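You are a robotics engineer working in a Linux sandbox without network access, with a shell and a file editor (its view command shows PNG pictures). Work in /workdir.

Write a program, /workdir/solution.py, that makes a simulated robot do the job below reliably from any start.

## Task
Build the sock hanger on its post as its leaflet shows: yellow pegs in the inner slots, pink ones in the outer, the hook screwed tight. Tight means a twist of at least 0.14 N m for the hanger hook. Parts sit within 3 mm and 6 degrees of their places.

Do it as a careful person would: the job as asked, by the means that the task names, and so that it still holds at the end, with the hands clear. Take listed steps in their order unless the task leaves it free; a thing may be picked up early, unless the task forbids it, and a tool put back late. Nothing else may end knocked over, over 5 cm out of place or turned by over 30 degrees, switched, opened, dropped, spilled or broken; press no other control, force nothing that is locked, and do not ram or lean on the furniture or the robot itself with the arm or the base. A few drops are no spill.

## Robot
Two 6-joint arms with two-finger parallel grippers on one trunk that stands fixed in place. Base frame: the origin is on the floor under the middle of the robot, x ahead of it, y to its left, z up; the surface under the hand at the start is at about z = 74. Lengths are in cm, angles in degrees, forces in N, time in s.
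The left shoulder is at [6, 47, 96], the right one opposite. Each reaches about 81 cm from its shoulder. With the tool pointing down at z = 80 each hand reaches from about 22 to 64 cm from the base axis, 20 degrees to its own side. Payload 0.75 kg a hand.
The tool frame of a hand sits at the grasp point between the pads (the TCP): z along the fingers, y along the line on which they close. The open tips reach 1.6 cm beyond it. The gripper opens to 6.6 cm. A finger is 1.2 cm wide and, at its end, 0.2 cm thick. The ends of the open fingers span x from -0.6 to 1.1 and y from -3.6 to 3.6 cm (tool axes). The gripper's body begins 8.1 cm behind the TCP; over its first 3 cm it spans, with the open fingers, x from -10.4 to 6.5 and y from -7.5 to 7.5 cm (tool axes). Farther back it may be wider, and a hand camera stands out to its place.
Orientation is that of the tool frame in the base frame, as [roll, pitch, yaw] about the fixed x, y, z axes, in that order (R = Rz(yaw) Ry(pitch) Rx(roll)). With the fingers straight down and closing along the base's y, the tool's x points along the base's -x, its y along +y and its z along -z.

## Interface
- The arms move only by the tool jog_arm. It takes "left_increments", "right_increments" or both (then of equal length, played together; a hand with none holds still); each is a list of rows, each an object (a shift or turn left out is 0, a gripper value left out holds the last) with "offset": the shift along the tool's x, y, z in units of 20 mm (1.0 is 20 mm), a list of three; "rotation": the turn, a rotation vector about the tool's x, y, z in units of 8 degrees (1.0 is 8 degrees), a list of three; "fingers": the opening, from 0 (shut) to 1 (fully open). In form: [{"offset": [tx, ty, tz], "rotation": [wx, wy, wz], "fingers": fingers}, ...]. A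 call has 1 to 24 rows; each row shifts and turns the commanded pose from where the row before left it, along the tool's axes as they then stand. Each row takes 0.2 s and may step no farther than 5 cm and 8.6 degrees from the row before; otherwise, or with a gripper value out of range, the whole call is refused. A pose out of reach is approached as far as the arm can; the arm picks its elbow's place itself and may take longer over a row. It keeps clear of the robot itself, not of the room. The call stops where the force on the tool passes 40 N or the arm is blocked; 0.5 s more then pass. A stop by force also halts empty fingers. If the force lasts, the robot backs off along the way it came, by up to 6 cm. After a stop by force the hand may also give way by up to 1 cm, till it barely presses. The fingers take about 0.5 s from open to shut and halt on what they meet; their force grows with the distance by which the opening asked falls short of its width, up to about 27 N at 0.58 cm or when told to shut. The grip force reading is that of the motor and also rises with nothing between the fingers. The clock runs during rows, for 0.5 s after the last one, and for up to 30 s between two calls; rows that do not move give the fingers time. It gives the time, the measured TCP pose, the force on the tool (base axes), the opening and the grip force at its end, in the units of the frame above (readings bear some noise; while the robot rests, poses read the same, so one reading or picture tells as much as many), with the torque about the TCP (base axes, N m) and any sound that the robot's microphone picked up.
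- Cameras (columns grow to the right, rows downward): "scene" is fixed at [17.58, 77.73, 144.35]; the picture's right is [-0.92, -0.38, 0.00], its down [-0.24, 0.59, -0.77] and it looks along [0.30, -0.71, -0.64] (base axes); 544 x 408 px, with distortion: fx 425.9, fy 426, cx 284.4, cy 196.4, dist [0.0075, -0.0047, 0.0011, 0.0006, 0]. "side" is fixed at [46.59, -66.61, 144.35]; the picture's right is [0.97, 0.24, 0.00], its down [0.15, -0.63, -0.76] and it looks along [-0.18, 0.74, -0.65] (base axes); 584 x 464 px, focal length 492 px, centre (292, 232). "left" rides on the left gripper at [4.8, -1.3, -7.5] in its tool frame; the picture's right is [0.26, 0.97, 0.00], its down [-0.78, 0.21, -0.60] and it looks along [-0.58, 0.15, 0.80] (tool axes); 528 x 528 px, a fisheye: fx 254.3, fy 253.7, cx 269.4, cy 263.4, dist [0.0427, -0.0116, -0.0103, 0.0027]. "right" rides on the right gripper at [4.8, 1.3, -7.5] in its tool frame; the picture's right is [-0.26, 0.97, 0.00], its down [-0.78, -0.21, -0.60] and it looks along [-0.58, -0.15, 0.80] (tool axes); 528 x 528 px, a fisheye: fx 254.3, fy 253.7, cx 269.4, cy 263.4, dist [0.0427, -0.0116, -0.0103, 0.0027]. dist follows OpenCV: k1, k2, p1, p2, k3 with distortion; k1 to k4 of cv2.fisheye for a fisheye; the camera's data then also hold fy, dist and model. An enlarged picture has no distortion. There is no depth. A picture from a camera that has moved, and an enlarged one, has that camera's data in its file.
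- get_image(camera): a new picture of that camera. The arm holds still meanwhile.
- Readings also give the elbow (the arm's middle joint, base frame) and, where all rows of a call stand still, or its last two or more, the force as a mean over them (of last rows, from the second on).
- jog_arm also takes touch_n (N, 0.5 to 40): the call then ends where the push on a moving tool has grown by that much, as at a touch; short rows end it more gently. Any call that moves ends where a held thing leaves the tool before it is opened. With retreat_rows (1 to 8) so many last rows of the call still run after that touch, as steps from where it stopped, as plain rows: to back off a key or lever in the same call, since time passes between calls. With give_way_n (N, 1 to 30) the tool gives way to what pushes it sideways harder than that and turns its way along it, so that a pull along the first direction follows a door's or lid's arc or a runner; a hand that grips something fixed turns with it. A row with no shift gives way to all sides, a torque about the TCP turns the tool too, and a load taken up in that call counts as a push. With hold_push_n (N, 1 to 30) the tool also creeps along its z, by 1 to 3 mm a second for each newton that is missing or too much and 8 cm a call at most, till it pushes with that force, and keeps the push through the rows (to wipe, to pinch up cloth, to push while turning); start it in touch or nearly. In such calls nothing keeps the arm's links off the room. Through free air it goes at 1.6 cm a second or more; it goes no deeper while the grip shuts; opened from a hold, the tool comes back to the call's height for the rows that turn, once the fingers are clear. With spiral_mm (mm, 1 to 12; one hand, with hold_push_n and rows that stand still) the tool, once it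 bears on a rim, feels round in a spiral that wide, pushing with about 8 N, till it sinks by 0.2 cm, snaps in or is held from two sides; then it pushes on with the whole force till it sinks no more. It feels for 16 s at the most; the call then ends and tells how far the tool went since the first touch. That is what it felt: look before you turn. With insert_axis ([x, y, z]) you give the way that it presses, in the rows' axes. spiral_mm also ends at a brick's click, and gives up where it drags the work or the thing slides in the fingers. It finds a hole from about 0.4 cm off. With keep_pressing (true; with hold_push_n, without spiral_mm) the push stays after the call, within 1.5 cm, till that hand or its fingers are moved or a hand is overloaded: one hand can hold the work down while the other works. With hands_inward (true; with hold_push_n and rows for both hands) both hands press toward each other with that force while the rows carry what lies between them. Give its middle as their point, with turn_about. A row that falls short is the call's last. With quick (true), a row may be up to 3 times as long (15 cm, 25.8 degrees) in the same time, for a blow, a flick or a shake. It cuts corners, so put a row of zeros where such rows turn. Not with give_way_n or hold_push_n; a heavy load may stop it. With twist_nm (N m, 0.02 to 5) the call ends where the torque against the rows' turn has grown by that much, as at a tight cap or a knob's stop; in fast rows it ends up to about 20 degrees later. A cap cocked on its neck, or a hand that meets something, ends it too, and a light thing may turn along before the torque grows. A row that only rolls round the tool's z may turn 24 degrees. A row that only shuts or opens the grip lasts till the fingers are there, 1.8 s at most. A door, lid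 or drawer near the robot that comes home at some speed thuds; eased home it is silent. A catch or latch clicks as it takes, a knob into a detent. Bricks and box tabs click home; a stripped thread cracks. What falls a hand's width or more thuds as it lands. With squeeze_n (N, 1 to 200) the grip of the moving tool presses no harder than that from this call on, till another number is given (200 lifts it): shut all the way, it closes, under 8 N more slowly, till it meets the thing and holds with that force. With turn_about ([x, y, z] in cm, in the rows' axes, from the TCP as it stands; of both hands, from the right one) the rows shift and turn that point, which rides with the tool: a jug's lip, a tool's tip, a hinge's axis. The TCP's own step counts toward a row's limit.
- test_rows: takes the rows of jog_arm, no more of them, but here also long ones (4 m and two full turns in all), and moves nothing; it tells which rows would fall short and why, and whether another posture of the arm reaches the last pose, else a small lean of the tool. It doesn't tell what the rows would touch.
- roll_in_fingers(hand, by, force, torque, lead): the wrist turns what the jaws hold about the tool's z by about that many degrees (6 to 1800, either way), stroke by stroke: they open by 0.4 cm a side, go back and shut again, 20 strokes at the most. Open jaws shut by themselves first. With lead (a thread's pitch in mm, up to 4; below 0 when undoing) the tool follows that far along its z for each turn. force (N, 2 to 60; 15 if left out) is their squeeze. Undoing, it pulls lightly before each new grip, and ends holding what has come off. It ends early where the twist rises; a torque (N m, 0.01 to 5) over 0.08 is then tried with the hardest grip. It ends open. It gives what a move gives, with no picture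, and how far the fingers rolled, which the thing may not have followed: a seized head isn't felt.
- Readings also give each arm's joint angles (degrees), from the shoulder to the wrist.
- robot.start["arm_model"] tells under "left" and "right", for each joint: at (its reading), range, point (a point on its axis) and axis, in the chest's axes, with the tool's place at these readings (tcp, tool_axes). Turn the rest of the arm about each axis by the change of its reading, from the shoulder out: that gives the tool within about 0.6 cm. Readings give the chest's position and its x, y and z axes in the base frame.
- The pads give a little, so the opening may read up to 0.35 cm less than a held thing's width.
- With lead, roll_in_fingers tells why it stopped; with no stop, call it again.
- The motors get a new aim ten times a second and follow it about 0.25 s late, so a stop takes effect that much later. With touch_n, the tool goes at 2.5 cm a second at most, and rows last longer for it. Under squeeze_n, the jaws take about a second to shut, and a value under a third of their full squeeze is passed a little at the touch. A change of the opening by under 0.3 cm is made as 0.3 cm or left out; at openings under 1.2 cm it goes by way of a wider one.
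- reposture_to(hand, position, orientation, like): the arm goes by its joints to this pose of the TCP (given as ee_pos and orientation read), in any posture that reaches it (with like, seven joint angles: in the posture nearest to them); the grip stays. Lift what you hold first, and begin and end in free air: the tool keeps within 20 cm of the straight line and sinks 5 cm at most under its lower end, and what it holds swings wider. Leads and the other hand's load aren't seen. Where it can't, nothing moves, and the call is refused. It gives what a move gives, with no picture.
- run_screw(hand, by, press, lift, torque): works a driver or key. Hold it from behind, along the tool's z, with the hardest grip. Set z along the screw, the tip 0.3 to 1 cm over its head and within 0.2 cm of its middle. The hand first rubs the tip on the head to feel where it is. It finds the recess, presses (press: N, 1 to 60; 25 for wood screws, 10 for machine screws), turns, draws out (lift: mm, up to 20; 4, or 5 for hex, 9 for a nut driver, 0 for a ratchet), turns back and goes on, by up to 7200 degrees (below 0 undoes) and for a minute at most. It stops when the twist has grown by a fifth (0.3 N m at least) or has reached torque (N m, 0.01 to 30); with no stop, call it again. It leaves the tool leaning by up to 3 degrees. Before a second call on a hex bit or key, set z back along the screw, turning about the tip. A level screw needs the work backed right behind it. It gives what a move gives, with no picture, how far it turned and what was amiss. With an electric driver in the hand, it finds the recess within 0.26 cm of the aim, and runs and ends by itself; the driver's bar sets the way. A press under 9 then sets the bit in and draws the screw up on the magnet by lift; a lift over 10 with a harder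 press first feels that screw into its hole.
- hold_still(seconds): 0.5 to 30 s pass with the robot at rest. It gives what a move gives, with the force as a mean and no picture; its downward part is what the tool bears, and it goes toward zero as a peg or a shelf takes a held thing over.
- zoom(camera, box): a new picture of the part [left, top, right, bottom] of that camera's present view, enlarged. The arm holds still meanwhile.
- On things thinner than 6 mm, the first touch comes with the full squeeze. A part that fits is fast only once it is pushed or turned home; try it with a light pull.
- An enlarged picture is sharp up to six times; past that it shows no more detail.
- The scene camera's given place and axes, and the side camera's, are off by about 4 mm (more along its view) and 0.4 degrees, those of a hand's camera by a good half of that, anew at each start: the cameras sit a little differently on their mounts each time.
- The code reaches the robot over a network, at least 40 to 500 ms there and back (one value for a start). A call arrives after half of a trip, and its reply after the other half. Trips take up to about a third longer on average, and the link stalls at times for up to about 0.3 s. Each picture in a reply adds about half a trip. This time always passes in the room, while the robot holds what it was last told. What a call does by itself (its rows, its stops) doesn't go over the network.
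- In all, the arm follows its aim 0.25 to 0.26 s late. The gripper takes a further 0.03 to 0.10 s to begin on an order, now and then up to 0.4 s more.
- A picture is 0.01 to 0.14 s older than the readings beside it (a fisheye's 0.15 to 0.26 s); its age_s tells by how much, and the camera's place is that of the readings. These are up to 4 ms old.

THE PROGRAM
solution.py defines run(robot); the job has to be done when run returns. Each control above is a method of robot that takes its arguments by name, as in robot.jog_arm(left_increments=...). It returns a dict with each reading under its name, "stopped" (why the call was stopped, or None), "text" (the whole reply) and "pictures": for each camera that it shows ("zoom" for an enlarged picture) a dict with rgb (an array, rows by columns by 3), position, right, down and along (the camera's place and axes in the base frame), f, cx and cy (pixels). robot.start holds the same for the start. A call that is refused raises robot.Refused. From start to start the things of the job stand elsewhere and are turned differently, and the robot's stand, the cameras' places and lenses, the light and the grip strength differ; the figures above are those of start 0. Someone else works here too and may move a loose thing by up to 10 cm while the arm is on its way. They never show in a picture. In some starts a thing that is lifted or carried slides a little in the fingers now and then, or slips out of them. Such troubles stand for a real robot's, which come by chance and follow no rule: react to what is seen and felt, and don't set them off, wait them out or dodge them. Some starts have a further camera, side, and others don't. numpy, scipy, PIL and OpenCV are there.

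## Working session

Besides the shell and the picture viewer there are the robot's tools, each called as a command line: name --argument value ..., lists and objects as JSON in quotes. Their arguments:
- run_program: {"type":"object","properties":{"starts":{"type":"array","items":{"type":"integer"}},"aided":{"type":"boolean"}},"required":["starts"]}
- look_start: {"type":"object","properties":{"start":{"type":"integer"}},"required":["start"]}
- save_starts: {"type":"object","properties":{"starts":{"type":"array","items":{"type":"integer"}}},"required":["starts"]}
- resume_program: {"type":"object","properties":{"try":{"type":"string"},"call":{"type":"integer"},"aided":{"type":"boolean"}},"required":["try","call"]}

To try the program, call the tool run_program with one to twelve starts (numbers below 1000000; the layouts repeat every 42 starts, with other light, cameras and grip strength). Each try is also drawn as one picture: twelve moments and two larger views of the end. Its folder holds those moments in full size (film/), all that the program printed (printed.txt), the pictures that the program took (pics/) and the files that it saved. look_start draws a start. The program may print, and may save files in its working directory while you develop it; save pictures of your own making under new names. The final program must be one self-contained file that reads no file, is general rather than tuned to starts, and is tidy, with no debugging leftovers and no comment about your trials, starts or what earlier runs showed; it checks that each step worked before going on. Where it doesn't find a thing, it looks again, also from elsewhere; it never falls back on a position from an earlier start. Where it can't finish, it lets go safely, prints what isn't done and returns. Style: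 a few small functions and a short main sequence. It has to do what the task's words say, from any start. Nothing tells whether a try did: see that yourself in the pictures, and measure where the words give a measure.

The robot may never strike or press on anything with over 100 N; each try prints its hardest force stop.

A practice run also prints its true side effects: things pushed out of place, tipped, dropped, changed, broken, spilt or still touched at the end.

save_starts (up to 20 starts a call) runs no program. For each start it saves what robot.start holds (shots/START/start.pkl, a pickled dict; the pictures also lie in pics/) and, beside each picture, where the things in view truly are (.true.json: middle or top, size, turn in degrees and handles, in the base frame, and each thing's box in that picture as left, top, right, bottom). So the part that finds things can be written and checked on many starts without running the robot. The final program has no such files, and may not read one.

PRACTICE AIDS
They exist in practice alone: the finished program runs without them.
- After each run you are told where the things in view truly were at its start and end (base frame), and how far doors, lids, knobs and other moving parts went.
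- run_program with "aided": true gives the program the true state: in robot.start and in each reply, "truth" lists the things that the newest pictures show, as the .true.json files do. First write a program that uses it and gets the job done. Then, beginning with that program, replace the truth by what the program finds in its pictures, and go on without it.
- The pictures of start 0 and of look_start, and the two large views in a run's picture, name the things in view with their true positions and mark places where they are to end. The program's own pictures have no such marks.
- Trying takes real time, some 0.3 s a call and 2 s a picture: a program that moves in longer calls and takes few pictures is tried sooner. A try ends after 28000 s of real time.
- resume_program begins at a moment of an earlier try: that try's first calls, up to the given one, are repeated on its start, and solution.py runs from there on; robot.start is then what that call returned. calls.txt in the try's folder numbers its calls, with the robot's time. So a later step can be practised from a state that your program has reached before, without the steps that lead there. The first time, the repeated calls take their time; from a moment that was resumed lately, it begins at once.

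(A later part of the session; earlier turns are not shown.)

```bash
cd /workdir && ls && wc -l src/* && cat src/78_fitting* src/85_skills* src/90_job*
```

```text
a.png
b.png
build.py
dev
mont.py
old
pics
runs
shots
solution.py
src
start0
summ.py
  177 src/10_geometry.py
  104 src/20_parts.py
  198 src/30_vision.py
   46 src/40_kinematics.py
  148 src/50_hand.py
   93 src/60_scene.py
  208 src/70_finding.py
  107 src/75_survey.py
  154 src/78_fitting.py
  188 src/80_planning.py
  197 src/85_skills.py
  130 src/90_job.py
 1750 total
# ---------------------------------------------------------------- fitting a held part into its hole


class Mate:
    """How a part goes in: how deep, how deep the hand takes it, how far it dips and tilts to find the hole,
    and the corners that may lead, each with the way to its walls."""

    def __init__(self, depth, carry, dip, tilt, entries):
        self.depth, self.carry, self.dip, self.tilt, self.entries = depth, carry, dip, np.array([*tilt, 0]), entries


HUB_PLAY = 2.4  # degrees that the hub can turn on its post, either way
MATES = {ARM: Mate(2.0, 2.0, 1.0, (13, 9), [([2.1, 0, -2] + way * [0.8, 0.5, 0], way) for way in box((-1, 1), (-1, 1), [0])]),
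         HOOK: Mate(1.4, 0.9, 0.6, (-14, -14), [(0.45 * way, -way) for way in (X, -X, Y, -Y)]),
         **dict.fromkeys(PEGS.values(), Mate(5.8, 2.4, 0.8, (13, 0), [(0.5 * way - 5.8 * Z, way) for way in (Y, -Y)]))}


def check_grip(scene, hand, reach=1.5):
    """See how the held part sits in the fingers. Gives whether it was made out."""
    view = hand.look(around(hand.held, 1))
    pose = locate(scene, hand, view, hand.held, reach)
    if pose is not None:
        hand.grasp.pose, hand.grasp.seen = inv(pose) @ view.pose @ inv(hand.mount), True
        hand.update(hand.reply)
    return pose is not None


class Fitting:
    """A part's way to its seat on a target. Its lowest corner leads; toward points to the walls that it is drawn to."""

    def __init__(self, scene, hand, target, seat, cost, mate, entry):
        self.scene, self.hand, self.target, self.seat, self.goal = scene, hand, target, seat, target.pose @ seat
        self.mate, (self.corner, self.toward), self.cost = mate, entry, cost + scene.random.uniform(0, 0.2)
        self.seen, self.level = False, None  # level: the goal's height before the part touched it
        home = self.pose(0, 0, -mate.carry)
        self.stations = [(home, 0.3, True, 0.2), (self.pose(1, 0, -0.5), 0, False, 0.5),
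                         (self.pose(1, 0, 2), 1.5, False, 1.0), (home, BACK, True, 0.5)]

    def pose(self, lean, aside, height):
        """The part's pose with the corner so far past its walls and so high over the rim."""
        tilt = turn(lean * np.cross(Z, self.toward) * self.mate.tilt)
        return self.goal @ shift(self.corner + aside * self.toward + (self.mate.depth + height) * Z) @ tilt @ shift(-self.corner)

    def tool(self, lean, aside, height):
        return self.pose(lean, aside, height) @ self.hand.grasp.pose

    def waiting(self):
        return self.tool(1, 0, 2) @ shift(-1.5 * Z)

    def see_target(self, reach=0.0):
        view = self.hand.look(around(self.target, 1))
        pose = locate(self.scene, self.hand, view, self.target, reach)
        if pose is not None:
            self.goal = upright(pose @ self.seat) if self.target.shape is ARM else pose @ self.seat
            self.scene.shift_seated(self.target, pose)
            self.seen = True
        return pose is not None

    def offset(self):
        """Where the corner is, from where it is to end."""
        return apply(inv(self.goal) @ self.hand.held.pose, self.corner) - self.corner

    def look(self, reach=0.0):
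        """Gives how far the corner is past its walls, its height over the rim, and how far that is pressed down."""
        check_grip(self.scene, self.hand, 0)
        self.see_target(reach)
        off = self.offset()
        sunk = max(0, (self.level or 0) - self.goal[2, 3])
        self.goal = shift(sunk * Z) @ self.goal
        return (off * self.toward)[self.toward != 0], off[2] - self.mate.depth, sunk

    def approach(self):
        """From the waiting place, bring the corner over the hole by sight."""
        hand, self.seen, self.level = self.hand, False, None
        hand.settle(0.4, 2)
        check_grip(self.scene, hand)
        if not hand.grasp.seen:
            raise Trouble(f"the {NAMES[hand.held.shape]} isn't made out in the fingers")
        self.see_target(3)
        for _ in range(4):
            hand.line_to(self.tool(1, -0.35, 0.7), 0.7)
            hand.settle(0.15, 1)
            if abs(self.look(3)[0] + 0.35).max() < 0.22:
                break
        if not self.seen:
            raise Trouble(f"the place for the {NAMES[hand.held.shape]} isn't to be seen")

    def enter(self):
        """Dip the corner into the hole, draw it to the walls and set the part upright. Gives whether it is in."""
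        hand, dip, self.level = self.hand, self.mate.dip, self.goal[2, 3]
        hand.line_to(self.tool(1, -0.35, -dip), 0.3, still=0)
        aside = np.full(3, 0.2)
        for _ in range(3):
            hand.line_to(self.tool(1, aside, -dip), 0.2)
            past, height, sunk = self.look()
            if past.max() > 0.2 and height > -0.15:
                return False
            if sunk < 0.2 and height < -0.45 or past.min() > (-0.13 if sunk < 0.2 else 0):
                break
            aside[self.toward != 0] = np.where(past < -0.13, aside[self.toward != 0] + 0.25, 0.25)
        hand.line_to(self.tool(0, 0.08, -dip - 0.7), 0.12)
        past, height, _ = self.look()
        return height < -0.5 and abs(past).max() < 0.6

    def push(self):
        """Take the part in as far as the hand has to. Gives whether it is in."""
        carry, whole = self.mate.carry, self.mate.carry == self.mate.depth
        for beyond in (0.6, 1.2, 1.8) if whole else (0, 0.4, 0.8):
            self.hand.line_to(self.tool(0, 0, -carry - beyond), 0.4)
            height = self.look()[1]
            if not (0.2 if whole else 0.6) - carry < height < -0.4 * carry:
                break
        return height < -0.5 * carry

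    def attempt(self):
        """Gives whether the part went in; if not, it is drawn straight up and back to the waiting place."""
        hand, done = self.hand, False
        try:
            self.approach()
            done = self.enter() and self.push()
        finally:
            if not done:
                hand.line_to(shift(max(self.mate.depth + 1.2 - self.offset()[2], 0) * Z) @ hand.pose, 0.5)
                hand.line_to(self.waiting())
        return done

    def straighten(self):
        """A peg may have turned its arm in the socket: swing the arm to both ends of the hub's play, then to the middle."""
        hand = self.hand
        for aim in (-HUB_PLAY, HUB_PLAY, 0):
            for _ in range(4):
                seen = self.see_target()
                off = aim - rotvec(inv(self.target.pose @ self.seat) @ self.goal)[2]
                swing = self.scene.hub.pose @ turn(np.clip(off, -5, 5) * Z) @ inv(self.scene.hub.pose)
                tool = swing @ hand.pose_at(hand.target)
                if not seen or off * np.sign(aim or off) < 0.6 or hand.joints_for(tool)[2] < 22:
                    break
                hand.line_to(tool, 0.3)

    def inspect(self, part):
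        """How high the part that was let go stands over its seat; None if it isn't to be seen there."""
        scene, hand = self.scene, self.hand
        others = itertools.islice(viewpoints(scene, hand, apply(self.goal, self.corner * [1, 1, 0]), 20), 0, 40, 20)
        for joints in itertools.chain([None], others):
            if joints is not None:
                scene.travel(hand, joints)
            self.see_target(3)
            view = hand.look(around(part, 1.5))
            screen(scene, hand, view, part)
            goal = inv(view.pose) @ self.goal
            found = best(fit(view, part.shape, goal @ shift(height * Z), ((0.2, 0.2, 0.5), 3), span)
                         for height in np.arange(0, self.mate.depth - 0.5, 0.3) for span in (8, 16, 24))
            if found.match > GOOD:
                return (apply(inv(goal) @ found.pose, self.corner) - self.corner)[2]
# ---------------------------------------------------------------- taking, passing, placing and screwing

EMPTY = 0.35  # fingers that shut closer than this hold nothing
FORK = 3.0  # the opening with which the fingers turn the hook by its ring
TIGHT = 0.4  # N m as the wrist reads it, which leaves room for its friction
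FREE_SPOTS = box(range(-11, 13, 4), range(-36, 37, 4), [BOARD_TOP])  # to put a part down, in the board's frame


def sight(scene, hand, part, reach, least):
    """Look at a part that is about to be taken. Gives whether it was made out."""
    giver, view, expected = scene.other(hand), hand.look(around(part, reach)), part.pose
    pose = locate(scene, hand, view, part, reach, least)
    if pose is None:
        return False
    part.pose = pose
    if part.shape is ARM and upside_down(view, pose):
        part.pose = pose @ FLIP
        if giver.held:
            giver.grasp.pose, giver.grasp.awkward = FLIP @ giver.grasp.pose, NEVER
    if gap(part.pose, expected)[1] > 20 or norm(apply(part.pose - expected, part.shape.middle)) > 2:
        raise Trouble(f'the {NAMES[part.shape]} lies otherwise than was thought')
    return True


def take(scene, hand, part, grasp):
    """Shut the fingers on a part that lies somewhere or is in the other hand."""
    grasp.risk += 1.5
    hand.set_fingers(grasp.opening)
    scene.travel(hand, hand.joints_for(part.pose @ grasp.pose @ shift(-BACK * Z)))
    if not sight(scene, hand, part, 1.5, SURE if part.shape is ARM and not scene.other(hand).held else FAIR):
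        scene.forget(part)
        raise Trouble(f"the {NAMES[part.shape]} isn't where it was")
    for back in (1.5, 0):
        if clearance(gripper(part.pose @ grasp.pose, grasp.opening)[1:], scene.things([part]), 0.1) <= 0:
            raise Trouble(f'there is no room to take the {NAMES[part.shape]} this way')
        hand.line_to(part.pose @ grasp.pose @ shift(-back * Z))
        hand.settle(0.2)
        if hand.miss() > 0.9:
            hand.line_to(hand.pose @ shift(-BACK * Z))
            raise Trouble(f'the {hand.name} hand meets something')
        if back:
            sight(scene, hand, part, 0.6, GOOD)
    hand.set_fingers(0)
    hand.held, hand.grasp = part, copy.copy(grasp)
    if hand.opening < EMPTY or grasp.slack is not ASKEW and abs(hand.opening + 0.1 - grasp.width) > 0.55:
        release(hand)
        scene.forget(part)
        raise Trouble(f'the fingers missed the {NAMES[part.shape]}')
    if hand.opening > grasp.width - 0.05:
        hand.grasp.slack = ASKEW
    grasp.risk, part.play = grasp.risk - 1.5, Part.play


def release(hand):
    hand.follow([hand.joints], still=0)
    hand.set_fingers(hand.grasp.opening)
    hand.held = None
    with contextlib.suppress(Trouble):
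        hand.line_to(hand.pose @ shift(-BACK * Z))


def pick_up(scene, part, hand, grasp):
    """Lift a part and, if it lay by the table's edge, take it in over the board."""
    scene.park(scene.other(hand))
    height = Lifting(part).height
    take(scene, hand, part, grasp)
    hand.line_to(shift(height * Z) @ hand.pose_at(hand.target))
    check_grip(scene, hand)
    inward = -9 - apply(inv(scene.board) @ part.pose, part.shape.middle)[0]
    for rise in (0, 2, 4) if inward > 2 else ():
        goal = like(hand.joints_for(shift([inward, 0, rise]) @ hand.pose_at(hand.target)), hand.target)
        if strain(goal) < NEVER and scene.room(hand, goal, 2) > 1.5 and scene.is_free(hand, hand.target, goal, 1.5):
            hand.follow([goal], pace=2.5)
            break


def hand_over(scene, part, given, taken):
    (giver, _), (taker, grasp) = given, taken
    scene.park(taker)
    scene.travel(giver, meeting(scene, part, given, taken))
    check_grip(scene, giver)
    take(scene, taker, part, grasp)
    release(giver)
    scene.park(giver)
    taker.update(giver.reply)
    check_grip(scene, taker)


def resting_tool(scene, hand, turned):
    """The tool's pose, turned like this but for its heading, with the held part on a free spot; None if there is none."""
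    part = hand.held
    corners = np.vstack([apply(turned @ inv(hand.grasp.pose), part.shape.extent), apply(turned, ball(TIP, 1.0))])
    spots = apply(scene.board, FREE_SPOTS[norm(FREE_SPOTS[:, :2], axis=1) > 20])
    tools = (shift(spots)[:, None] @ turn(np.arange(0, 360, 20)[:, None] * Z)
             @ shift(-np.r_[corners[:, :2].mean(0), corners[:, 2].min()]) @ turned).reshape(-1, 4, 4)
    costs = sum(strain(hand.joints_for(shift(height * Z) @ tools @ shift(-back * Z))) for height, back in ((3, 0), (0, BACK)))
    costs += norm(tools[:, :2, 3] - hand.pose[:2, 3], axis=1) / 20
    things = scene.things()
    return next((tools[k] for k in np.argsort(costs) if costs[k] < NEVER
                 and scene.room(hand, hand.joints_for(tools[k]), 3, things[1:]) >= 3
                 and clearance(gripper(tools[k], hand.grasp.opening) + gripper(tools[k] @ shift(-BACK * Z), hand.grasp.opening),
                               things, 0.5) >= 0.5), None)


def put_down(scene, hand):
    """Set the held part on a free spot of the board; the hook on its disc, if that can be."""
    part = hand.held
    turns = [hand.grasp.pose] * (part.shape is HOOK) + [turn(tilt * Y) for tilt in (180, 150)]
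    tool = next((tool for turned in turns if (tool := resting_tool(scene, hand, turned)) is not None), None)
    if tool is None:
        raise Trouble(f'there is no room to put the {NAMES[part.shape]} down')
    scene.park(scene.other(hand))
    scene.travel(hand, hand.joints_for(shift(3 * Z) @ tool))
    hand.line_to(shift(-0.5 * Z) @ tool, 0.5, touch_n=25)
    release(hand)
    scene.forget(part)


def insert(scene, fitting):
    hand, part, target = fitting.hand, fitting.hand.held, fitting.target
    scene.park(scene.other(hand))
    scene.travel(hand, hand.joints_for(fitting.waiting()))
    hand.grasp.awkward += 2
    if not any(fitting.attempt() for _ in range(3)):
        raise Trouble(f"the {NAMES[part.shape]} doesn't go in")
    if part.shape is PEGS['pink']:
        with contextlib.suppress(Trouble):
            fitting.straighten()
    release(hand)
    part.pose, part.seated, part.play = target.pose @ fitting.seat, True, 2.5
    height = fitting.inspect(part)
    if height is None:
        scene.forget(part)
        raise Trouble(f"the {NAMES[part.shape]} didn't stay in its place")
    if height > 1.0:
        part.pose, part.seated = part.pose @ shift(height * Z), False
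        raise Trouble(f'the {NAMES[part.shape]} stands too high')


def fork(hand, hook, tilt, roll, back=0.0):
    """The tool's poses astride the hook's ring, leaning away from the shoulder."""
    middle = apply(hook.pose, RING * Z)
    outward = middle - hand.shoulder
    return (shift(middle) @ turn(np.degrees(np.arctan2(outward[1], outward[0])) * Z) @ turn((180 - tilt) * Y)
            @ turn(np.multiply.outer(roll, Z)) @ shift((1.1 - back) * Z - TIP))


def see_hook(scene, hand, hook):
    """See how the hook is turned on the hub."""
    view = hand.look(around(hook, 1))
    screen(scene, hand, view, hook)
    guesses = inv(view.pose) @ hook.pose @ turn(np.arange(0, 360, 20)[:, None] * Z)
    found = best(fit(view, HOOK, guess, (0.5, (2, 2, 20)), span) for guess in guesses for span in (16, 32, 48))
    if found.match < FAIR:
        raise Trouble("the hook isn't to be seen on the hub")
    hook.pose = upright(view.pose @ found.pose)


def stroke(scene, hand, hook, tilt):
    """Turn the hook by up to half a turn, with the fingers as a fork. Gives whether it is tight."""
    def roll_to(roll, limit):
        rolls = np.linspace(hand.target[5], roll, 2 + int(abs(roll - hand.target[5]) / 8))[1:]
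        return hand.follow(hand.joints_for(fork(hand, hook, tilt, rolls)), twist_nm=limit)

    see_hook(scene, hand, hook)
    across = inv(fork(hand, hook, tilt, 0))[:3, :3] @ hook.pose[:3, 1]
    first = (np.degrees(np.arctan2(-across[0], across[1])) + 165) % 180 - 165
    hand.follow([hand.joints_for(fork(hand, hook, tilt, first, 5.5))])
    hand.settle(0.15)
    hand.line_to(fork(hand, hook, tilt, first))
    hand.set_fingers(FORK)
    tight = False
    if roll_to(min(first + 225, 145), 0.15):
        for roll in hand.joints[5] + np.arange(3, 25, 3):
            roll_to(roll, 1.0)
            if tight := -hand.pose[:3, 2] @ hand.reply[hand.name + '_moment'] > TIGHT:
                break
    last = hand.joints[5] - 35
    for _ in range(4):
        if not roll_to(last, 1.0):
            break
    hand.set_fingers(FORK + 1.5)
    hand.line_to(fork(hand, hook, tilt, last, 5.5))
    hook.pose = hook.pose @ turn((first - last) * Z)
    return tight


def screw(scene, hook):
    def cost(choice):
        return strain(choice[0].joints_for(fork(choice[0], hook, choice[1], 0))) + choice[1] / 12

    hand, tilt = min(itertools.product(scene.hands, range(0, 45, 2)), key=cost)
    scene.park(scene.other(hand))
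    hand.set_fingers(FORK + 1.5)
    scene.travel(hand, hand.joints_for(fork(hand, hook, tilt, 0, 5.5)))
    if not any(stroke(scene, hand, hook, tilt) for _ in range(16)):
        raise Trouble("the hook doesn't get tight")
# ---------------------------------------------------------------- the job

TRIES = 8


def seated(scene, shape):
    return [part for part in scene.parts if part.shape is shape and part.seated]


def free_places(scene, shape):
    """(target, seat, cost) of the places for a kind of part; far ones are to be filled first."""
    if shape is HOOK:
        return [(scene.hub, shift(ARM_TOP * Z) @ turn(yaw * Z), 0) for yaw in range(0, 360, 20)]
    if shape is ARM:
        places = [(scene.hub, turn(yaw * Z), 2.5 * (yaw > 90)) for yaw in range(0, 360, 90)]
    else:
        places = [(arm, shift([SLOTS[shape.colour], 0, ARM_TOP]) @ turn(yaw * Z), 4 * (gap(arm.pose, scene.hub.pose)[1] > 45))
                  for arm in seated(scene, ARM) for yaw in (0, 180)]
    return [(target, seat, cost) for target, seat, cost in places
            if all(norm(apply(target.pose @ seat - part.pose, shape.middle)) > 3 for part in seated(scene, shape))]


def choose(scene, shape, places):
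    """The part to go on with, its chain of holds and its fitting."""
    loose = [part for part in scene.parts if part.shape is shape and not part.seated]
    parts = [hand.held for hand in scene.hands if hand.held] or loose
    if found := parts and plan(scene, parts, places):
        return found
    for hand in scene.hands:
        if hand.held:
            put_down(scene, hand)
    for part in parts:
        scene.forget(part)
    raise Trouble(f'no {NAMES[shape]} can be brought to its place')


def recover(scene):
    """Note what the fingers have lost, put down what can't be made out in them, and look for all that is missing."""
    reply = scene.hands[0].robot.hold_still(seconds=0.5)
    for hand in scene.hands:
        hand.update(reply)
        if hand.held and hand.opening < EMPTY:
            part, hand.held = hand.held, None
            scene.forget(part)
    for hand in scene.hands:
        if hand.held and not check_grip(scene, hand):
            scene.park(scene.other(hand))
            scene.park(hand)
            if not check_grip(scene, hand):
                put_down(scene, hand)
    if not any(hand.held for hand in scene.hands):
        survey(scene)


def persist(scene, step, *args):
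    """Do a step; after a trouble, take stock and begin it afresh."""
    for attempt in range(TRIES):
        try:
            if attempt and scene.parts:
                recover(scene)
            return step(scene, *args)
        except Trouble:
            if attempt == TRIES - 1:
                raise


def bring(scene, shape, places):
    """Take a part of this kind through its chain of holds. Gives the fitting that it is then ready for."""
    for _ in range(7):
        part, chain, fitting = choose(scene, shape, places)
        if chain[0][0].held is not part:
            pick_up(scene, part, *chain[0])
        elif len(chain) > 1:
            hand_over(scene, part, *chain[:2])
        else:
            return fitting
    raise Trouble(f'the {NAMES[shape]} only goes from hand to hand')


def stand_hook(scene):
    """A hook that lies would roll away when the board is jogged."""
    if any(part.shape is HOOK and not stands(HOOK, part.pose) for part in scene.parts):
        spot = turn(45 * Z) @ shift([-11, -24, BOARD_TOP])
        put_down(scene, bring(scene, HOOK, [(scene.hub, spot @ turn(yaw * Z), 0) for yaw in range(0, 360, 20)]).hand)
        survey(scene)


def install(scene, shape):
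    """Put one more part of a kind in its place; the hook is also screwed tight."""
    if len(seated(scene, shape)) < NEEDED[shape]:
        insert(scene, bring(scene, shape, free_places(scene, shape)))
    if shape is HOOK:
        screw(scene, *seated(scene, HOOK))


def get_ready(scene):
    for hand in scene.hands[::-1]:
        scene.park(hand)
    find_hub(scene)
    calibrate(scene)


def find_parts(scene):
    scene.hints = list(apply(scene.board, np.array([[0, 25, BOARD_TOP], [-2, -27, BOARD_TOP]])))
    for _ in range(2):
        survey(scene)


def withdraw(scene):
    """Put down what is still held and take the hands clear."""
    for hand in scene.hands:
        with contextlib.suppress(Trouble):
            if hand.held:
                put_down(scene, hand)
        with contextlib.suppress(Trouble):
            scene.park(hand)


def run(robot):
    scene = Scene(robot)
    to_do = [shape for shape, count in NEEDED.items() for _ in range(count)]
    try:
        for step in (get_ready, find_parts, stand_hook):
            persist(scene, step)
        while to_do:
            persist(scene, install, to_do[0])
            to_do.pop(0)
    except (Trouble, robot.Refused) as trouble:
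        print(f'Stopped because {trouble}. Not done:', ', '.join(NAMES[shape] for shape in to_do))
    withdraw(scene)
```

```bash
cd /workdir && cat src/10_* src/20_* src/30_*
```

```text
import contextlib
import copy
import functools
import heapq
import itertools

import cv2
import numpy as np
from scipy.optimize import least_squares
from scipy.spatial import ConvexHull
from scipy.spatial.transform import Rotation

# ---------------------------------------------------------------- geometry (cm, degrees, 4 x 4 poses)

X, Y, Z = np.eye(3)
inv = np.linalg.inv
norm = np.linalg.norm


def unit(v):
    return v / np.maximum(norm(v, axis=-1, keepdims=True), 1e-9)


def soft(value, low, high):
    return np.clip((value - low) / (high - low), 0, 1)


def shift(v):
    pose = np.tile(np.eye(4), np.shape(v)[:-1] + (1, 1))
    pose[..., :3, 3] = v
    return pose


def turn(rotvec):
    pose = shift(0 * rotvec)
    matrices = Rotation.from_rotvec(np.reshape(rotvec, (-1, 3)), degrees=True).as_matrix()
    pose[..., :3, :3] = matrices.reshape(pose.shape[:-2] + (3, 3))
    return pose


def frame(origin, y, z):
    """The pose at origin with this z axis and, as nearly as can be, this y axis."""
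    z = unit(np.asarray(z, float))
    x = unit(np.cross(y, z))
    pose = shift(origin)
    pose[:3, :3] = np.column_stack([x, np.cross(z, x), z])
    return pose


def upright(pose):
    return frame(pose[:3, 3], pose[:3, 1], Z)


def apply(pose, points):
    return points @ pose[:3, :3].T + pose[:3, 3]


def rotvec(pose):
    return Rotation.from_matrix(pose[:3, :3]).as_rotvec(degrees=True)


def angle(a, b):
    return np.degrees(np.arccos(np.clip(unit(a) @ unit(b), -1, 1)))


def gap(a, b):
    """Distance and angle between two poses."""
    return norm(a[:3, 3] - b[:3, 3]), norm(rotvec(inv(a) @ b))


def blend(a, b, share):
    pose = a @ turn(share * rotvec(inv(a) @ b))
    pose[:3, 3] = a[:3, 3] + share * (b[:3, 3] - a[:3, 3])
    return pose


def box(xs, ys, zs):
    return np.array(list(itertools.product(xs, ys, zs)), float)


def ring(radius, z, count=36):
    a = np.arange(count) * 2 * np.pi / count
    return np.column_stack([radius * np.cos(a), radius * np.sin(a), np.full(count, z)])


def cylinder(radius, low, high, count=24):
    return np.vstack([ring(radius, low, count), ring(radius, high, count)])


def rect(xs, ys, z):
    return box(xs, ys, [z])[[0, 1, 3, 2]]


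def loop(points, radius=0.0):
    return [(a, b, radius) for a, b in zip(points, np.roll(points, -1, 0))]


def prism(low, high, radius=0.0):
    return loop(low, radius) + loop(high, radius) + [(a, b, radius) for a, b in zip(low, high)]


class Solids:
    """Convex bodies, each given by its corners. rim holds points along their edges, about grain apart."""

    def __init__(self, bodies, grain=0.5):
        self.corners = [np.asarray(b, float) for b in bodies]
        hulls = [ConvexHull(b) for b in self.corners]
        planes = [np.unique(hull.equations.round(5), axis=0) for hull in hulls]
        self.first = np.cumsum([0] + [len(p) for p in planes[:-1]])
        self.planes = np.vstack(planes).astype(np.float32)
        self.extent = np.vstack(self.corners)
        self.low, self.high = self.extent.min(0), self.extent.max(0)
        self.middle = (self.low + self.high) / 2
        self.size = norm(self.extent - self.middle, axis=1).max()
        lines = [np.linspace(a, b, 2 + int(norm(b - a) / grain))
                 for hull in hulls for face in hull.simplices for a, b, _ in loop(hull.points[face])]
        points = np.vstack([self.extent] + lines)
        self.rim = points[np.unique((points / grain).round(), axis=0, return_index=True)[1]]

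    def heights(self, points):
        return points.astype(np.float32) @ self.planes[:, :3].T + self.planes[:, 3]

    def distance(self, points):
        """How far each point lies outside (negative: inside)."""
        return np.maximum.reduceat(self.heights(points), self.first, axis=-1).min(-1)

    def nearest(self, points, most):
        """The least distance of these points, or most if that is less."""
        points = points[((points > self.low - most) & (points < self.high + most)).all(1)]
        return min(most, self.distance(points).min()) if len(points) else most

    def cut(self, points, eye, grow=0.0):
        """Whether a body lies on the line from each point to the eye."""
        near, far = self.heights(points) - grow, self.heights(eye) - grow
        with np.errstate(divide='ignore', invalid='ignore'):
            t = near / (near - far)
        enter = np.where(near > 0, np.where(far > 0, 2, t), 0)
        leave = np.where((near <= 0) & (far > 0), t, 1)
        return (np.maximum.reduceat(enter, self.first, axis=1)
                < np.minimum.reduceat(leave, self.first, axis=1)).any(1)


class Shape(Solids):
    """A part: its bodies, its colour, and points on its edges (round ones have a radius)."""

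    def __init__(self, colour, bodies, edges, spacing=0.14):
        super().__init__(bodies)
        self.colour = colour
        samples = []
        for a, b, radius in edges:
            count = max(1, round(norm(b - a) / spacing))
            for share in (np.arange(count) + 0.5) / count:
                for r in {radius, -radius}:
                    samples.append([*(a + share * (b - a)), *unit(b - a), r])
        samples = np.array(samples)
        self.points, self.tangents, self.radii = samples[:, :3], samples[:, 3:6], samples[:, 6:]

    def outline(self, eye):
        """The edge points that an eye (in the part's frame) sees, with their tangents."""
        points = self.points + self.radii * unit(np.cross(self.tangents, eye - self.points))
        seen = ~self.cut(points, eye, -0.012)
        return points[seen], self.tangents[seen]


def clearance(bodies, obstacles, most):
    """The least distance between two lists of (solids, pose), or most if that is less."""
    others, places = zip(*obstacles)
    backs, low, high = inv(np.array(places)), np.array([o.low for o in others]), np.array([o.high for o in others])
    for solids, pose in bodies:
        poses = backs @ pose
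        middles = poses[:, :3, :3] @ solids.middle + poses[:, :3, 3]
        for k in np.flatnonzero(norm(middles - np.clip(middles, low, high), axis=1) < solids.size + most):
            most = others[k].nearest(apply(poses[k], solids.rim), most)
            most = solids.nearest(apply(inv(poses[k]), others[k].rim), most)
            if most <= 0:
                return most
    return most
# ---------------------------------------------------------------- the parts, the board and the gripper

SLOTS = {'yellow': 7.8, 'pink': 13.2}  # the slots' distances from the hub's axis
ARM_TOP = 1.0
RING = 7.62  # how high the middle of the hook's ring is
TIP = np.array([0.33, 0, 1.6])  # between the fingers' ends, in the tool frame
CAMERA = np.array([4.8, 0, -7.5])  # about where it rides
WIDE_OPEN = 6.6


def hub_shape():
    """Origin: the middle of the top face. The sockets lie on the x and y axes."""
    edges = loop(ring(3.6, 0, 72)) + loop(ring(3.6, -2.2, 72)) + [(-2.2 * Z, 0 * Z, 3.6), (Z, 2.3 * Z, 0.4)]
    for k in range(4):
        edges += loop(apply(turn(90 * k * Z), rect((1.27, 2.93), (-0.53, 0.53), 0)))
    return Shape('teal', [cylinder(3.6, -2.2, 0), cylinder(0.4, 0, 2.4, 12)], edges)


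def arm_shapes():
    """An arm, and its tenon's edges alone; in the hub's frame, as it sits in the socket on the x axis."""
    (a0, a1), (b0, b1) = [(r - 0.83, r + 0.83) for r in SLOTS.values()]
    length, width, slot, height = (1.3, 15.0), (-1.1, 1.1), (-0.57, 0.57), (0, ARM_TOP)
    tenon = ((1.3, 2.9), (-0.5, 0.5), (-2.0, 0))
    bodies = [box(length, ys, height) for ys in ((-1.1, -0.57), (0.57, 1.1))] + [box(*tenon[:2], (-2.0, ARM_TOP))]
    bodies += [box(xs, width, height) for xs in ((1.3, a0), (a1, b0), (b1, 15.0))]
    edges = []
    for xs, ys, zs in ((length, width, height), tenon, ((a0, a1), slot, height), ((b0, b1), slot, height)):
        edges += prism(rect(xs, ys, zs[0]), rect(xs, ys, zs[1]))
    root, end = [rect(*tenon[:2], z) for z in (0, -2.0)]
    return Shape('white', bodies, edges), Shape('white', bodies, loop(end) + [(a, b, 0) for a, b in zip(root, end)], 0.07)


def peg_shapes(colour):
    """A peg, and its head alone. Origin: under the middle of the head."""
    core, bevel = ((-0.95, 0.95), (-0.55, 0.55), (0.15, 1.05)), 0.15
    outward = unit(np.array([v for v in itertools.product((-1.0, 0, 1), repeat=3) if any(v)]))
    head = (box(*core)[:, None] + bevel * outward).reshape(-1, 3)
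    neck, knee, tip = [rect((-x, x), (-0.5, 0.5), z) for x, z in ((0.75, 0), (0.75, -4.8), (0.33, -5.8))]
    edges = prism(*[rect(*core[:2], z) for z in core[2]], bevel)
    body = loop(neck) + loop(tip) + [(a, b, 0) for a, b in zip([*neck, *knee], [*knee, *tip])]
    return Shape(colour, [head, np.vstack([neck, knee, tip])], edges + body, 0.1), Shape(colour, [head], edges, 0.07)


def hook_shape():
    """Origin: under the middle of the disc. The wire lies in the x-z plane."""
    sweep = np.radians(np.linspace(235, -20, 9))
    wire = np.vstack([3.25 * Z, 4.8 * Z, RING * Z + 2.2 * np.column_stack([np.cos(sweep), 0 * sweep, np.sin(sweep)])])
    foot, shoulder, neck = [ring(radius, z, 12) for radius, z in ((1.4, 0.6), (1.4, 2.55), (0.5, 3.25))]
    bodies = [cylinder(2.8, 0, 0.6), np.vstack([foot, shoulder, neck])]
    edges = loop(ring(2.8, 0, 48)) + loop(ring(2.8, 0.6, 48)) + loop(foot)
    edges += [(0 * Z, 0.6 * Z, 2.8), (0.6 * Z, 2.55 * Z, 1.38)]
    for a, b in zip(wire, wire[1:]):
        bodies.append(apply(frame(a, Y, b - a), cylinder(0.38, 0, norm(b - a), 8)))
        edges.append((a, b, 0.38))
    return Shape('teal', bodies, edges)


HUB, (ARM, TENON), HOOK = hub_shape(), arm_shapes(), hook_shape()
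FLIP = shift(ARM_TOP * Z) @ turn(180 * X)  # turns an arm upside down
HEADS = dict(map(peg_shapes, SLOTS))  # what shows of each kind of peg over its rack
PEGS = {shape.colour: shape for shape in HEADS}
NAMES = {ARM: 'arm', HOOK: 'hook', **{shape: colour + ' peg' for colour, shape in PEGS.items()}}

# The board's frame: its origin is the hub's, x points away from the robot and y along the board.
BOARD_TOP, TABLE_TOP, RACK_TOP = -9.6, -10.5, -3.2
BOARD_X, BOARD_Y, RACK_X = (-16.3, 17.3), (-41, 41), (-0.5, 7.5)
GROUND = Solids([box((-60, 60), (-80, 80), (TABLE_TOP - 9, TABLE_TOP)),
                 box(BOARD_X, BOARD_Y, (TABLE_TOP - 9, BOARD_TOP))], 200)
POST = Solids([apply(turn(45 * Z), box((-2.3, 2.3), (-2.3, 2.3), (BOARD_TOP, -2.2)))], 0.8)
RACKS = Solids([box((x - 1.25, x + 1.25), (-38.7, -18.4), (RACK_TOP - 1, RACK_TOP)) for x in RACK_X]
               + [box((x - 1.25, x + 1.25), ys, (BOARD_TOP, RACK_TOP)) for x in RACK_X
                  for ys in ((-38.7, -37.7), (-19.4, -18.4))], 0.8)
RESTS = Solids([box((x - 1.6, x + 1.6), (y - 0.4, y + 0.4), (BOARD_TOP, BOARD_TOP + 2.4))
                for x in (-10.8, -3.8, 3.2, 10.2) for y in (26.3, 32.8)], 0.8)
LEAFLET = Solids([np.vstack([box((18.3, 42), (-22.7, 22.7), [TABLE_TOP]), box((37, 42), (-24, 24), [17])])], 3)
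STAND = Solids([box((-40, 18), (-65, 65), (0, 84))], 200)  # what the robot stands on, in the base frame


def blade(opening, side):
    """A finger's end and its section 4.7 cm farther back."""
    sections = (((-0.17, 0.84), (0, 0.146), 1.6), ((-2.02, 1.71), (0.55, 2.45), -3.1))
    return [(rect(*section) + opening / 2 * Y) * [1, side, 1] for section in sections]


@functools.cache
def fingers(opening):
    bodies, edges = [], []
    for side in (-1, 1):
        tip, middle = blade(opening, side)
        ys = side * (opening / 2 + np.array([0.7, 2.85]))
        knuckle = np.vstack([middle, box((-2.8, 2.9), ys, (-4.1, -5.3)), box((-2.1, 2.1), ys, [-7.7])])
        bodies += [np.vstack([tip, middle]), knuckle]
        edges += loop(tip) + [(a, a + 0.7 * (b - a), 0) for a, b in zip(tip, middle)]
    return Shape('grey', bodies, edges, 0.1)


RAIL = Solids([box((-2.4, 2.4), (-8, 8), (-10.5, -7.5))], 1.0)
HOUSING = Solids([box((2, 6.7), (-2.4, 2.4), (-10.3, -7.0)), box((-4.2, 2.5), (-2.5, 2.5), (-14, -8.3)),
                  box((-10.5, -4), (-2.8, 2.8), (-14.6, -10)), cylinder(4.2, -24, -14, 8)], 1.0)
LIMBS = Solids([box((-3, 9), (-5, 5), (0, 33))], 3), Solids([cylinder(3.8, -3, 30, 8)], 3)


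def gripper(pose, opening):
    return [(fingers(round(opening, 1)), pose), (RAIL, pose), (HOUSING, pose)]
# ---------------------------------------------------------------- pictures and fitting parts to them


class View:
    """One picture with its camera. pose is the camera's place in the base frame, as read."""

    def __init__(self, picture):
        self.pose = shift(picture['position'])
        self.pose[:3, :3] = Rotation.from_matrix(
            np.column_stack([picture[k] for k in ('right', 'down', 'along')])).as_matrix()
        self.focal = np.array([picture['f'], picture.get('fy', picture['f'])])
        self.centre = np.array([picture['cx'], picture['cy']]) - 0.5
        self.fisheye = picture['dist'] if picture.get('model') == 'fisheye' else None
        self.rgb = picture['rgb']
        self.image = cv2.GaussianBlur(self.rgb.astype(np.float32), (0, 0), 0.8) + 12
        self.masks = {}
        self.screens = []

    def bend(self, theta):
        return theta * np.polyval([*self.fisheye[::-1], 1], theta ** 2)

    def project(self, points):
        """Pixels of points given in the camera's frame."""
        flat = points[..., :2]
        if self.fisheye is None:
            return flat / np.maximum(points[..., 2:], 0.1) * self.focal + self.centre
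        theta = np.arctan2(norm(flat, axis=-1, keepdims=True), points[..., 2:])
        return unit(flat) * self.bend(np.minimum(theta, 1.4)) * self.focal + self.centre

    def rays(self, pixels):
        flat = (pixels - self.centre) / self.focal
        if self.fisheye is None:
            return unit(np.concatenate([flat, np.ones_like(flat[..., :1])], -1))
        table = np.linspace(0, 1.4, 200)
        theta = np.interp(norm(flat, axis=-1, keepdims=True), self.bend(table), table)
        return np.concatenate([unit(flat) * np.sin(theta), np.cos(theta)], -1)

    def inside(self, pixels, margin=2):
        return ((pixels > margin) & (pixels < np.array(self.rgb.shape[1::-1]) - 1 - margin)).all(-1)

    def sees(self, points):
        return (self.inside(self.project(points)) & (points[:, 2] > 0)).any()

    def hidden(self):
        """The pixels that fingers and known parts cover."""
        covered = np.zeros(self.rgb.shape[:2], np.uint8)
        for solids, place, _ in self.screens:
            if isinstance(solids, Shape):
                covered |= silhouette(self, solids, place)
        return covered

    def mask(self, colour):
        """How well each pixel matches a part's colour, from 0 to 1."""
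        if colour not in self.masks:
            r, g, b = np.moveaxis(np.log(self.image), 2, 0)
            self.masks[colour] = {
                'teal': lambda: soft(np.minimum(g, b + 0.05) - r, 0.2, 0.42),
                'yellow': lambda: soft(g - b, 0.62, 0.95) * soft(r - g, 0.65, 0.45),
                'pink': lambda: soft(r - g, 0.22, 0.36) * soft(b - g, -0.12, 0.02),
                'white': lambda: soft(r - b, 0.42, 0.24) * soft(g - r, 0.12, 0.04) * soft(r - g, 0.3, 0.2)
                * soft(g, 4.1, 4.5),
                'grey': lambda: soft(r - b, 0.42, 0.24) * soft(g - r, 0.12, 0.04),
            }[colour]().astype(np.float32)
        return self.masks[colour]


def sample(image, pixels):
    return cv2.remap(image, pixels.astype(np.float32), None, cv2.INTER_LINEAR, borderMode=cv2.BORDER_REPLICATE)


def nudge(pose, pivot, step):
    """Shift a pose by step[:3] and turn it by step[3:] about a point, all in its own frame."""
    return pose @ shift(pivot + step[:3]) @ turn(step[3:]) @ shift(-pivot)


class EdgeScan:
    """Edge strength across a part's outline, for a part at a pose in the camera's frame."""

    def __init__(self, view, shape, pose, span, most=420):
        eye = inv(pose)[:3, 3]
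        points, tangents = shape.outline(eye)
        total = len(points)
        keep = view.inside(view.project(apply(pose, points))) & (norm(np.cross(tangents, unit(eye - points)), axis=1) > 0.2)
        for solids, place, grow in view.screens:
            keep &= ~solids.cut(apply(inv(place) @ pose, points), inv(place)[:3, 3], grow)
        self.share = keep.sum() / max(total, 1)
        keep = np.flatnonzero(keep)[::max(1, int(np.ceil(keep.sum() / most)))]
        self.view, self.points, tangents = view, points[keep], tangents[keep]
        if len(keep) < 12:
            self.share = 0
            return
        self.pixels = view.project(apply(pose, self.points))
        along = unit(view.project(apply(pose, self.points + 0.01 * tangents)) - self.pixels)
        self.across = along[:, ::-1] * [-1, 1]
        self.steps = np.arange(-span - 1, span + 2)
        line = self.pixels[:, None] + self.steps[:, None] * self.across[:, None]
        tone = sum(sample(view.image, line + k * along[:, None]) for k in (-1.5, 0, 1.5)) / 3
        slope = norm(np.gradient(tone, axis=1), axis=2)
        strength = slope ** 2 / (slope ** 2 + (0.03 * tone.mean(2)) ** 2)
        strength *= (slope / (cv2.dilate(slope, np.ones((1, 5))) + 1e-6)) ** 4
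        self.inner = True
        for side in (-1, 1):
            beyond = apply(inv(pose), 200 * view.rays(self.pixels + 2 * side * self.across))
            solid = shape.cut(beyond, eye)
            match = sample(view.mask(shape.colour), line + 2.5 * side * self.across[:, None])
            strength *= np.where(solid[:, None], 0.35 + 0.65 * match, 1 - 0.6 * match)
            self.inner &= solid
        self.strength = strength * view.inside(line, 1)

    def offsets(self, pose):
        return ((self.view.project(apply(pose, self.points)) - self.pixels) * self.across).sum(1)

    def pull(self, pose, width):
        """For each point: how far off the likeliest edge lies, and how sure that is."""
        apart = self.steps - self.offsets(pose)[:, None]
        weight = self.strength * np.exp(-0.5 * (apart / width) ** 2)
        total = weight.sum(1)
        return (weight * apart).sum(1) / (total + 1e-9), total / (total + 0.25) * (~self.inner | (width < 5))

    def hits(self, pose):
        miss, sure = self.pull(pose, 1.0)
        return sure * (abs(miss) < 0.8)


class Fit:
    """A part's pose in the camera's frame, the share of its outline in view and how much of that matches."""

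    def __init__(self, pose, share=0.0, match=0.0, info=None):
        self.pose, self.share, self.match, self.info = pose, share, match, info


def fit(view, shape, guess, slack=(0.5, 4.0), span=12, axes=np.eye(3), start=None):
    """Draw a part's outline, from the guess or from another start, onto the edges within span pixels.

    slack: how far (cm, degrees) the guess may be off, along and about these axes of the part's frame."""
    pose, basis = guess if start is None else start, np.kron(np.eye(2), axes)
    stiffness = basis / np.concatenate([np.broadcast_to(s, 3) for s in slack]) ** 2.0 @ basis.T
    probes = [nudge(np.eye(4), shape.middle, 0.01 * e) for e in np.eye(6)]
    widths = [w for w in (24, 16, 11, 8, 5.5, 4, 2.8, 2, 1.4, 1.2) if w <= span / 2]
    for k, width in enumerate(widths):
        if k % 2 == 0:
            scan = EdgeScan(view, shape, pose, int(2.5 * width + 2))
            if not scan.share:
                return Fit(pose)
            slopes = np.column_stack([scan.offsets(pose @ probe) / 0.01 for probe in probes])
        for _ in range(4):
            miss, sure = scan.pull(pose, width)
            weighted = slopes.T * sure / (width + 1) ** 2 / 2
            away = inv(pose) @ guess
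            back = np.concatenate([apply(away, shape.middle) - shape.middle, rotvec(away)])
            info = weighted @ slopes
            pose = nudge(pose, shape.middle, 1.3 * np.linalg.solve(info + stiffness, weighted @ miss + stiffness @ back))
    return Fit(pose, scan.share, np.average(scan.hits(pose), weights=1 - 0.7 * scan.inner), info / 100 + stiffness)


def match_outlines(view, shape, poses, reach):
    """Slide the silhouette of each pose (all about one point) by up to reach over the part's colour.

    Gives the best score and its pose."""
    middle = apply(poses[0], shape.middle)
    facing = frame(0 * Z, Y, middle)
    cell = shape.size / 32
    focal, half, slide = norm(middle) / cell, 42, int(reach / cell) + 1
    axis = np.arange(-half - slide, half + slide + 1) / focal
    rays = apply(facing, np.dstack([*np.meshgrid(axis, axis), np.ones((len(axis),) * 2)]))
    pixels = view.project(rays)
    known = view.inside(pixels, 0) & (rays[..., 2] > 0.1)
    known &= sample(view.hidden, pixels) == 0
    patch = np.where(known, 2 * sample(view.mask(shape.colour), pixels) - 1, -0.1).astype(np.float32)
    away = norm(np.dstack(np.mgrid[-slide:slide + 1, -slide:slide + 1]), axis=2) / slide
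    found = []
    for pose in poses:
        stencil = np.zeros((2 * half + 1,) * 2, np.uint8)
        local = inv(facing) @ pose
        for body in shape.corners:
            p = apply(local, body)
            corners = ((p[:, :2] / np.maximum(p[:, 2:], 0.1) * focal + half) * 8).astype(np.int32)
            cv2.fillConvexPoly(stencil, cv2.convexHull(corners), 1, shift=3)
        halo = cv2.dilate(stencil, np.ones((9, 9), np.uint8)) - stencil
        scores = cv2.matchTemplate(patch, (stencil - 0.5 * halo).astype(np.float32), cv2.TM_CCORR)
        scores -= 0.5 * halo.sum() + 0.05 * stencil.sum() * away ** 2
        row, col = np.unravel_index(scores.argmax(), scores.shape)
        moved = unit(apply(facing, np.array([col - slide, row - slide, focal]))) * norm(middle)
        found.append((scores[row, col] * cell ** 2, shift(moved - middle) @ pose))
    return max(found, key=lambda f: f[0])


def silhouette(view, solids, pose):
    """The pixels that bodies at this pose in the camera's frame cover."""
    covered = np.zeros(view.rgb.shape[:2], np.uint8)
    for body in solids.corners:
        points = apply(pose, body)
        points = (points[:, None] + np.linspace(0, 1, 9)[:, None, None, None] * (points - points[:, None])).reshape(-1, 3)
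        points = points[points[:, 2] > 0.5]
        if len(points):
            cv2.fillConvexPoly(covered, cv2.convexHull(np.clip(view.project(points), -3e4, 3e4).astype(np.int32)), 1)
    return covered
```

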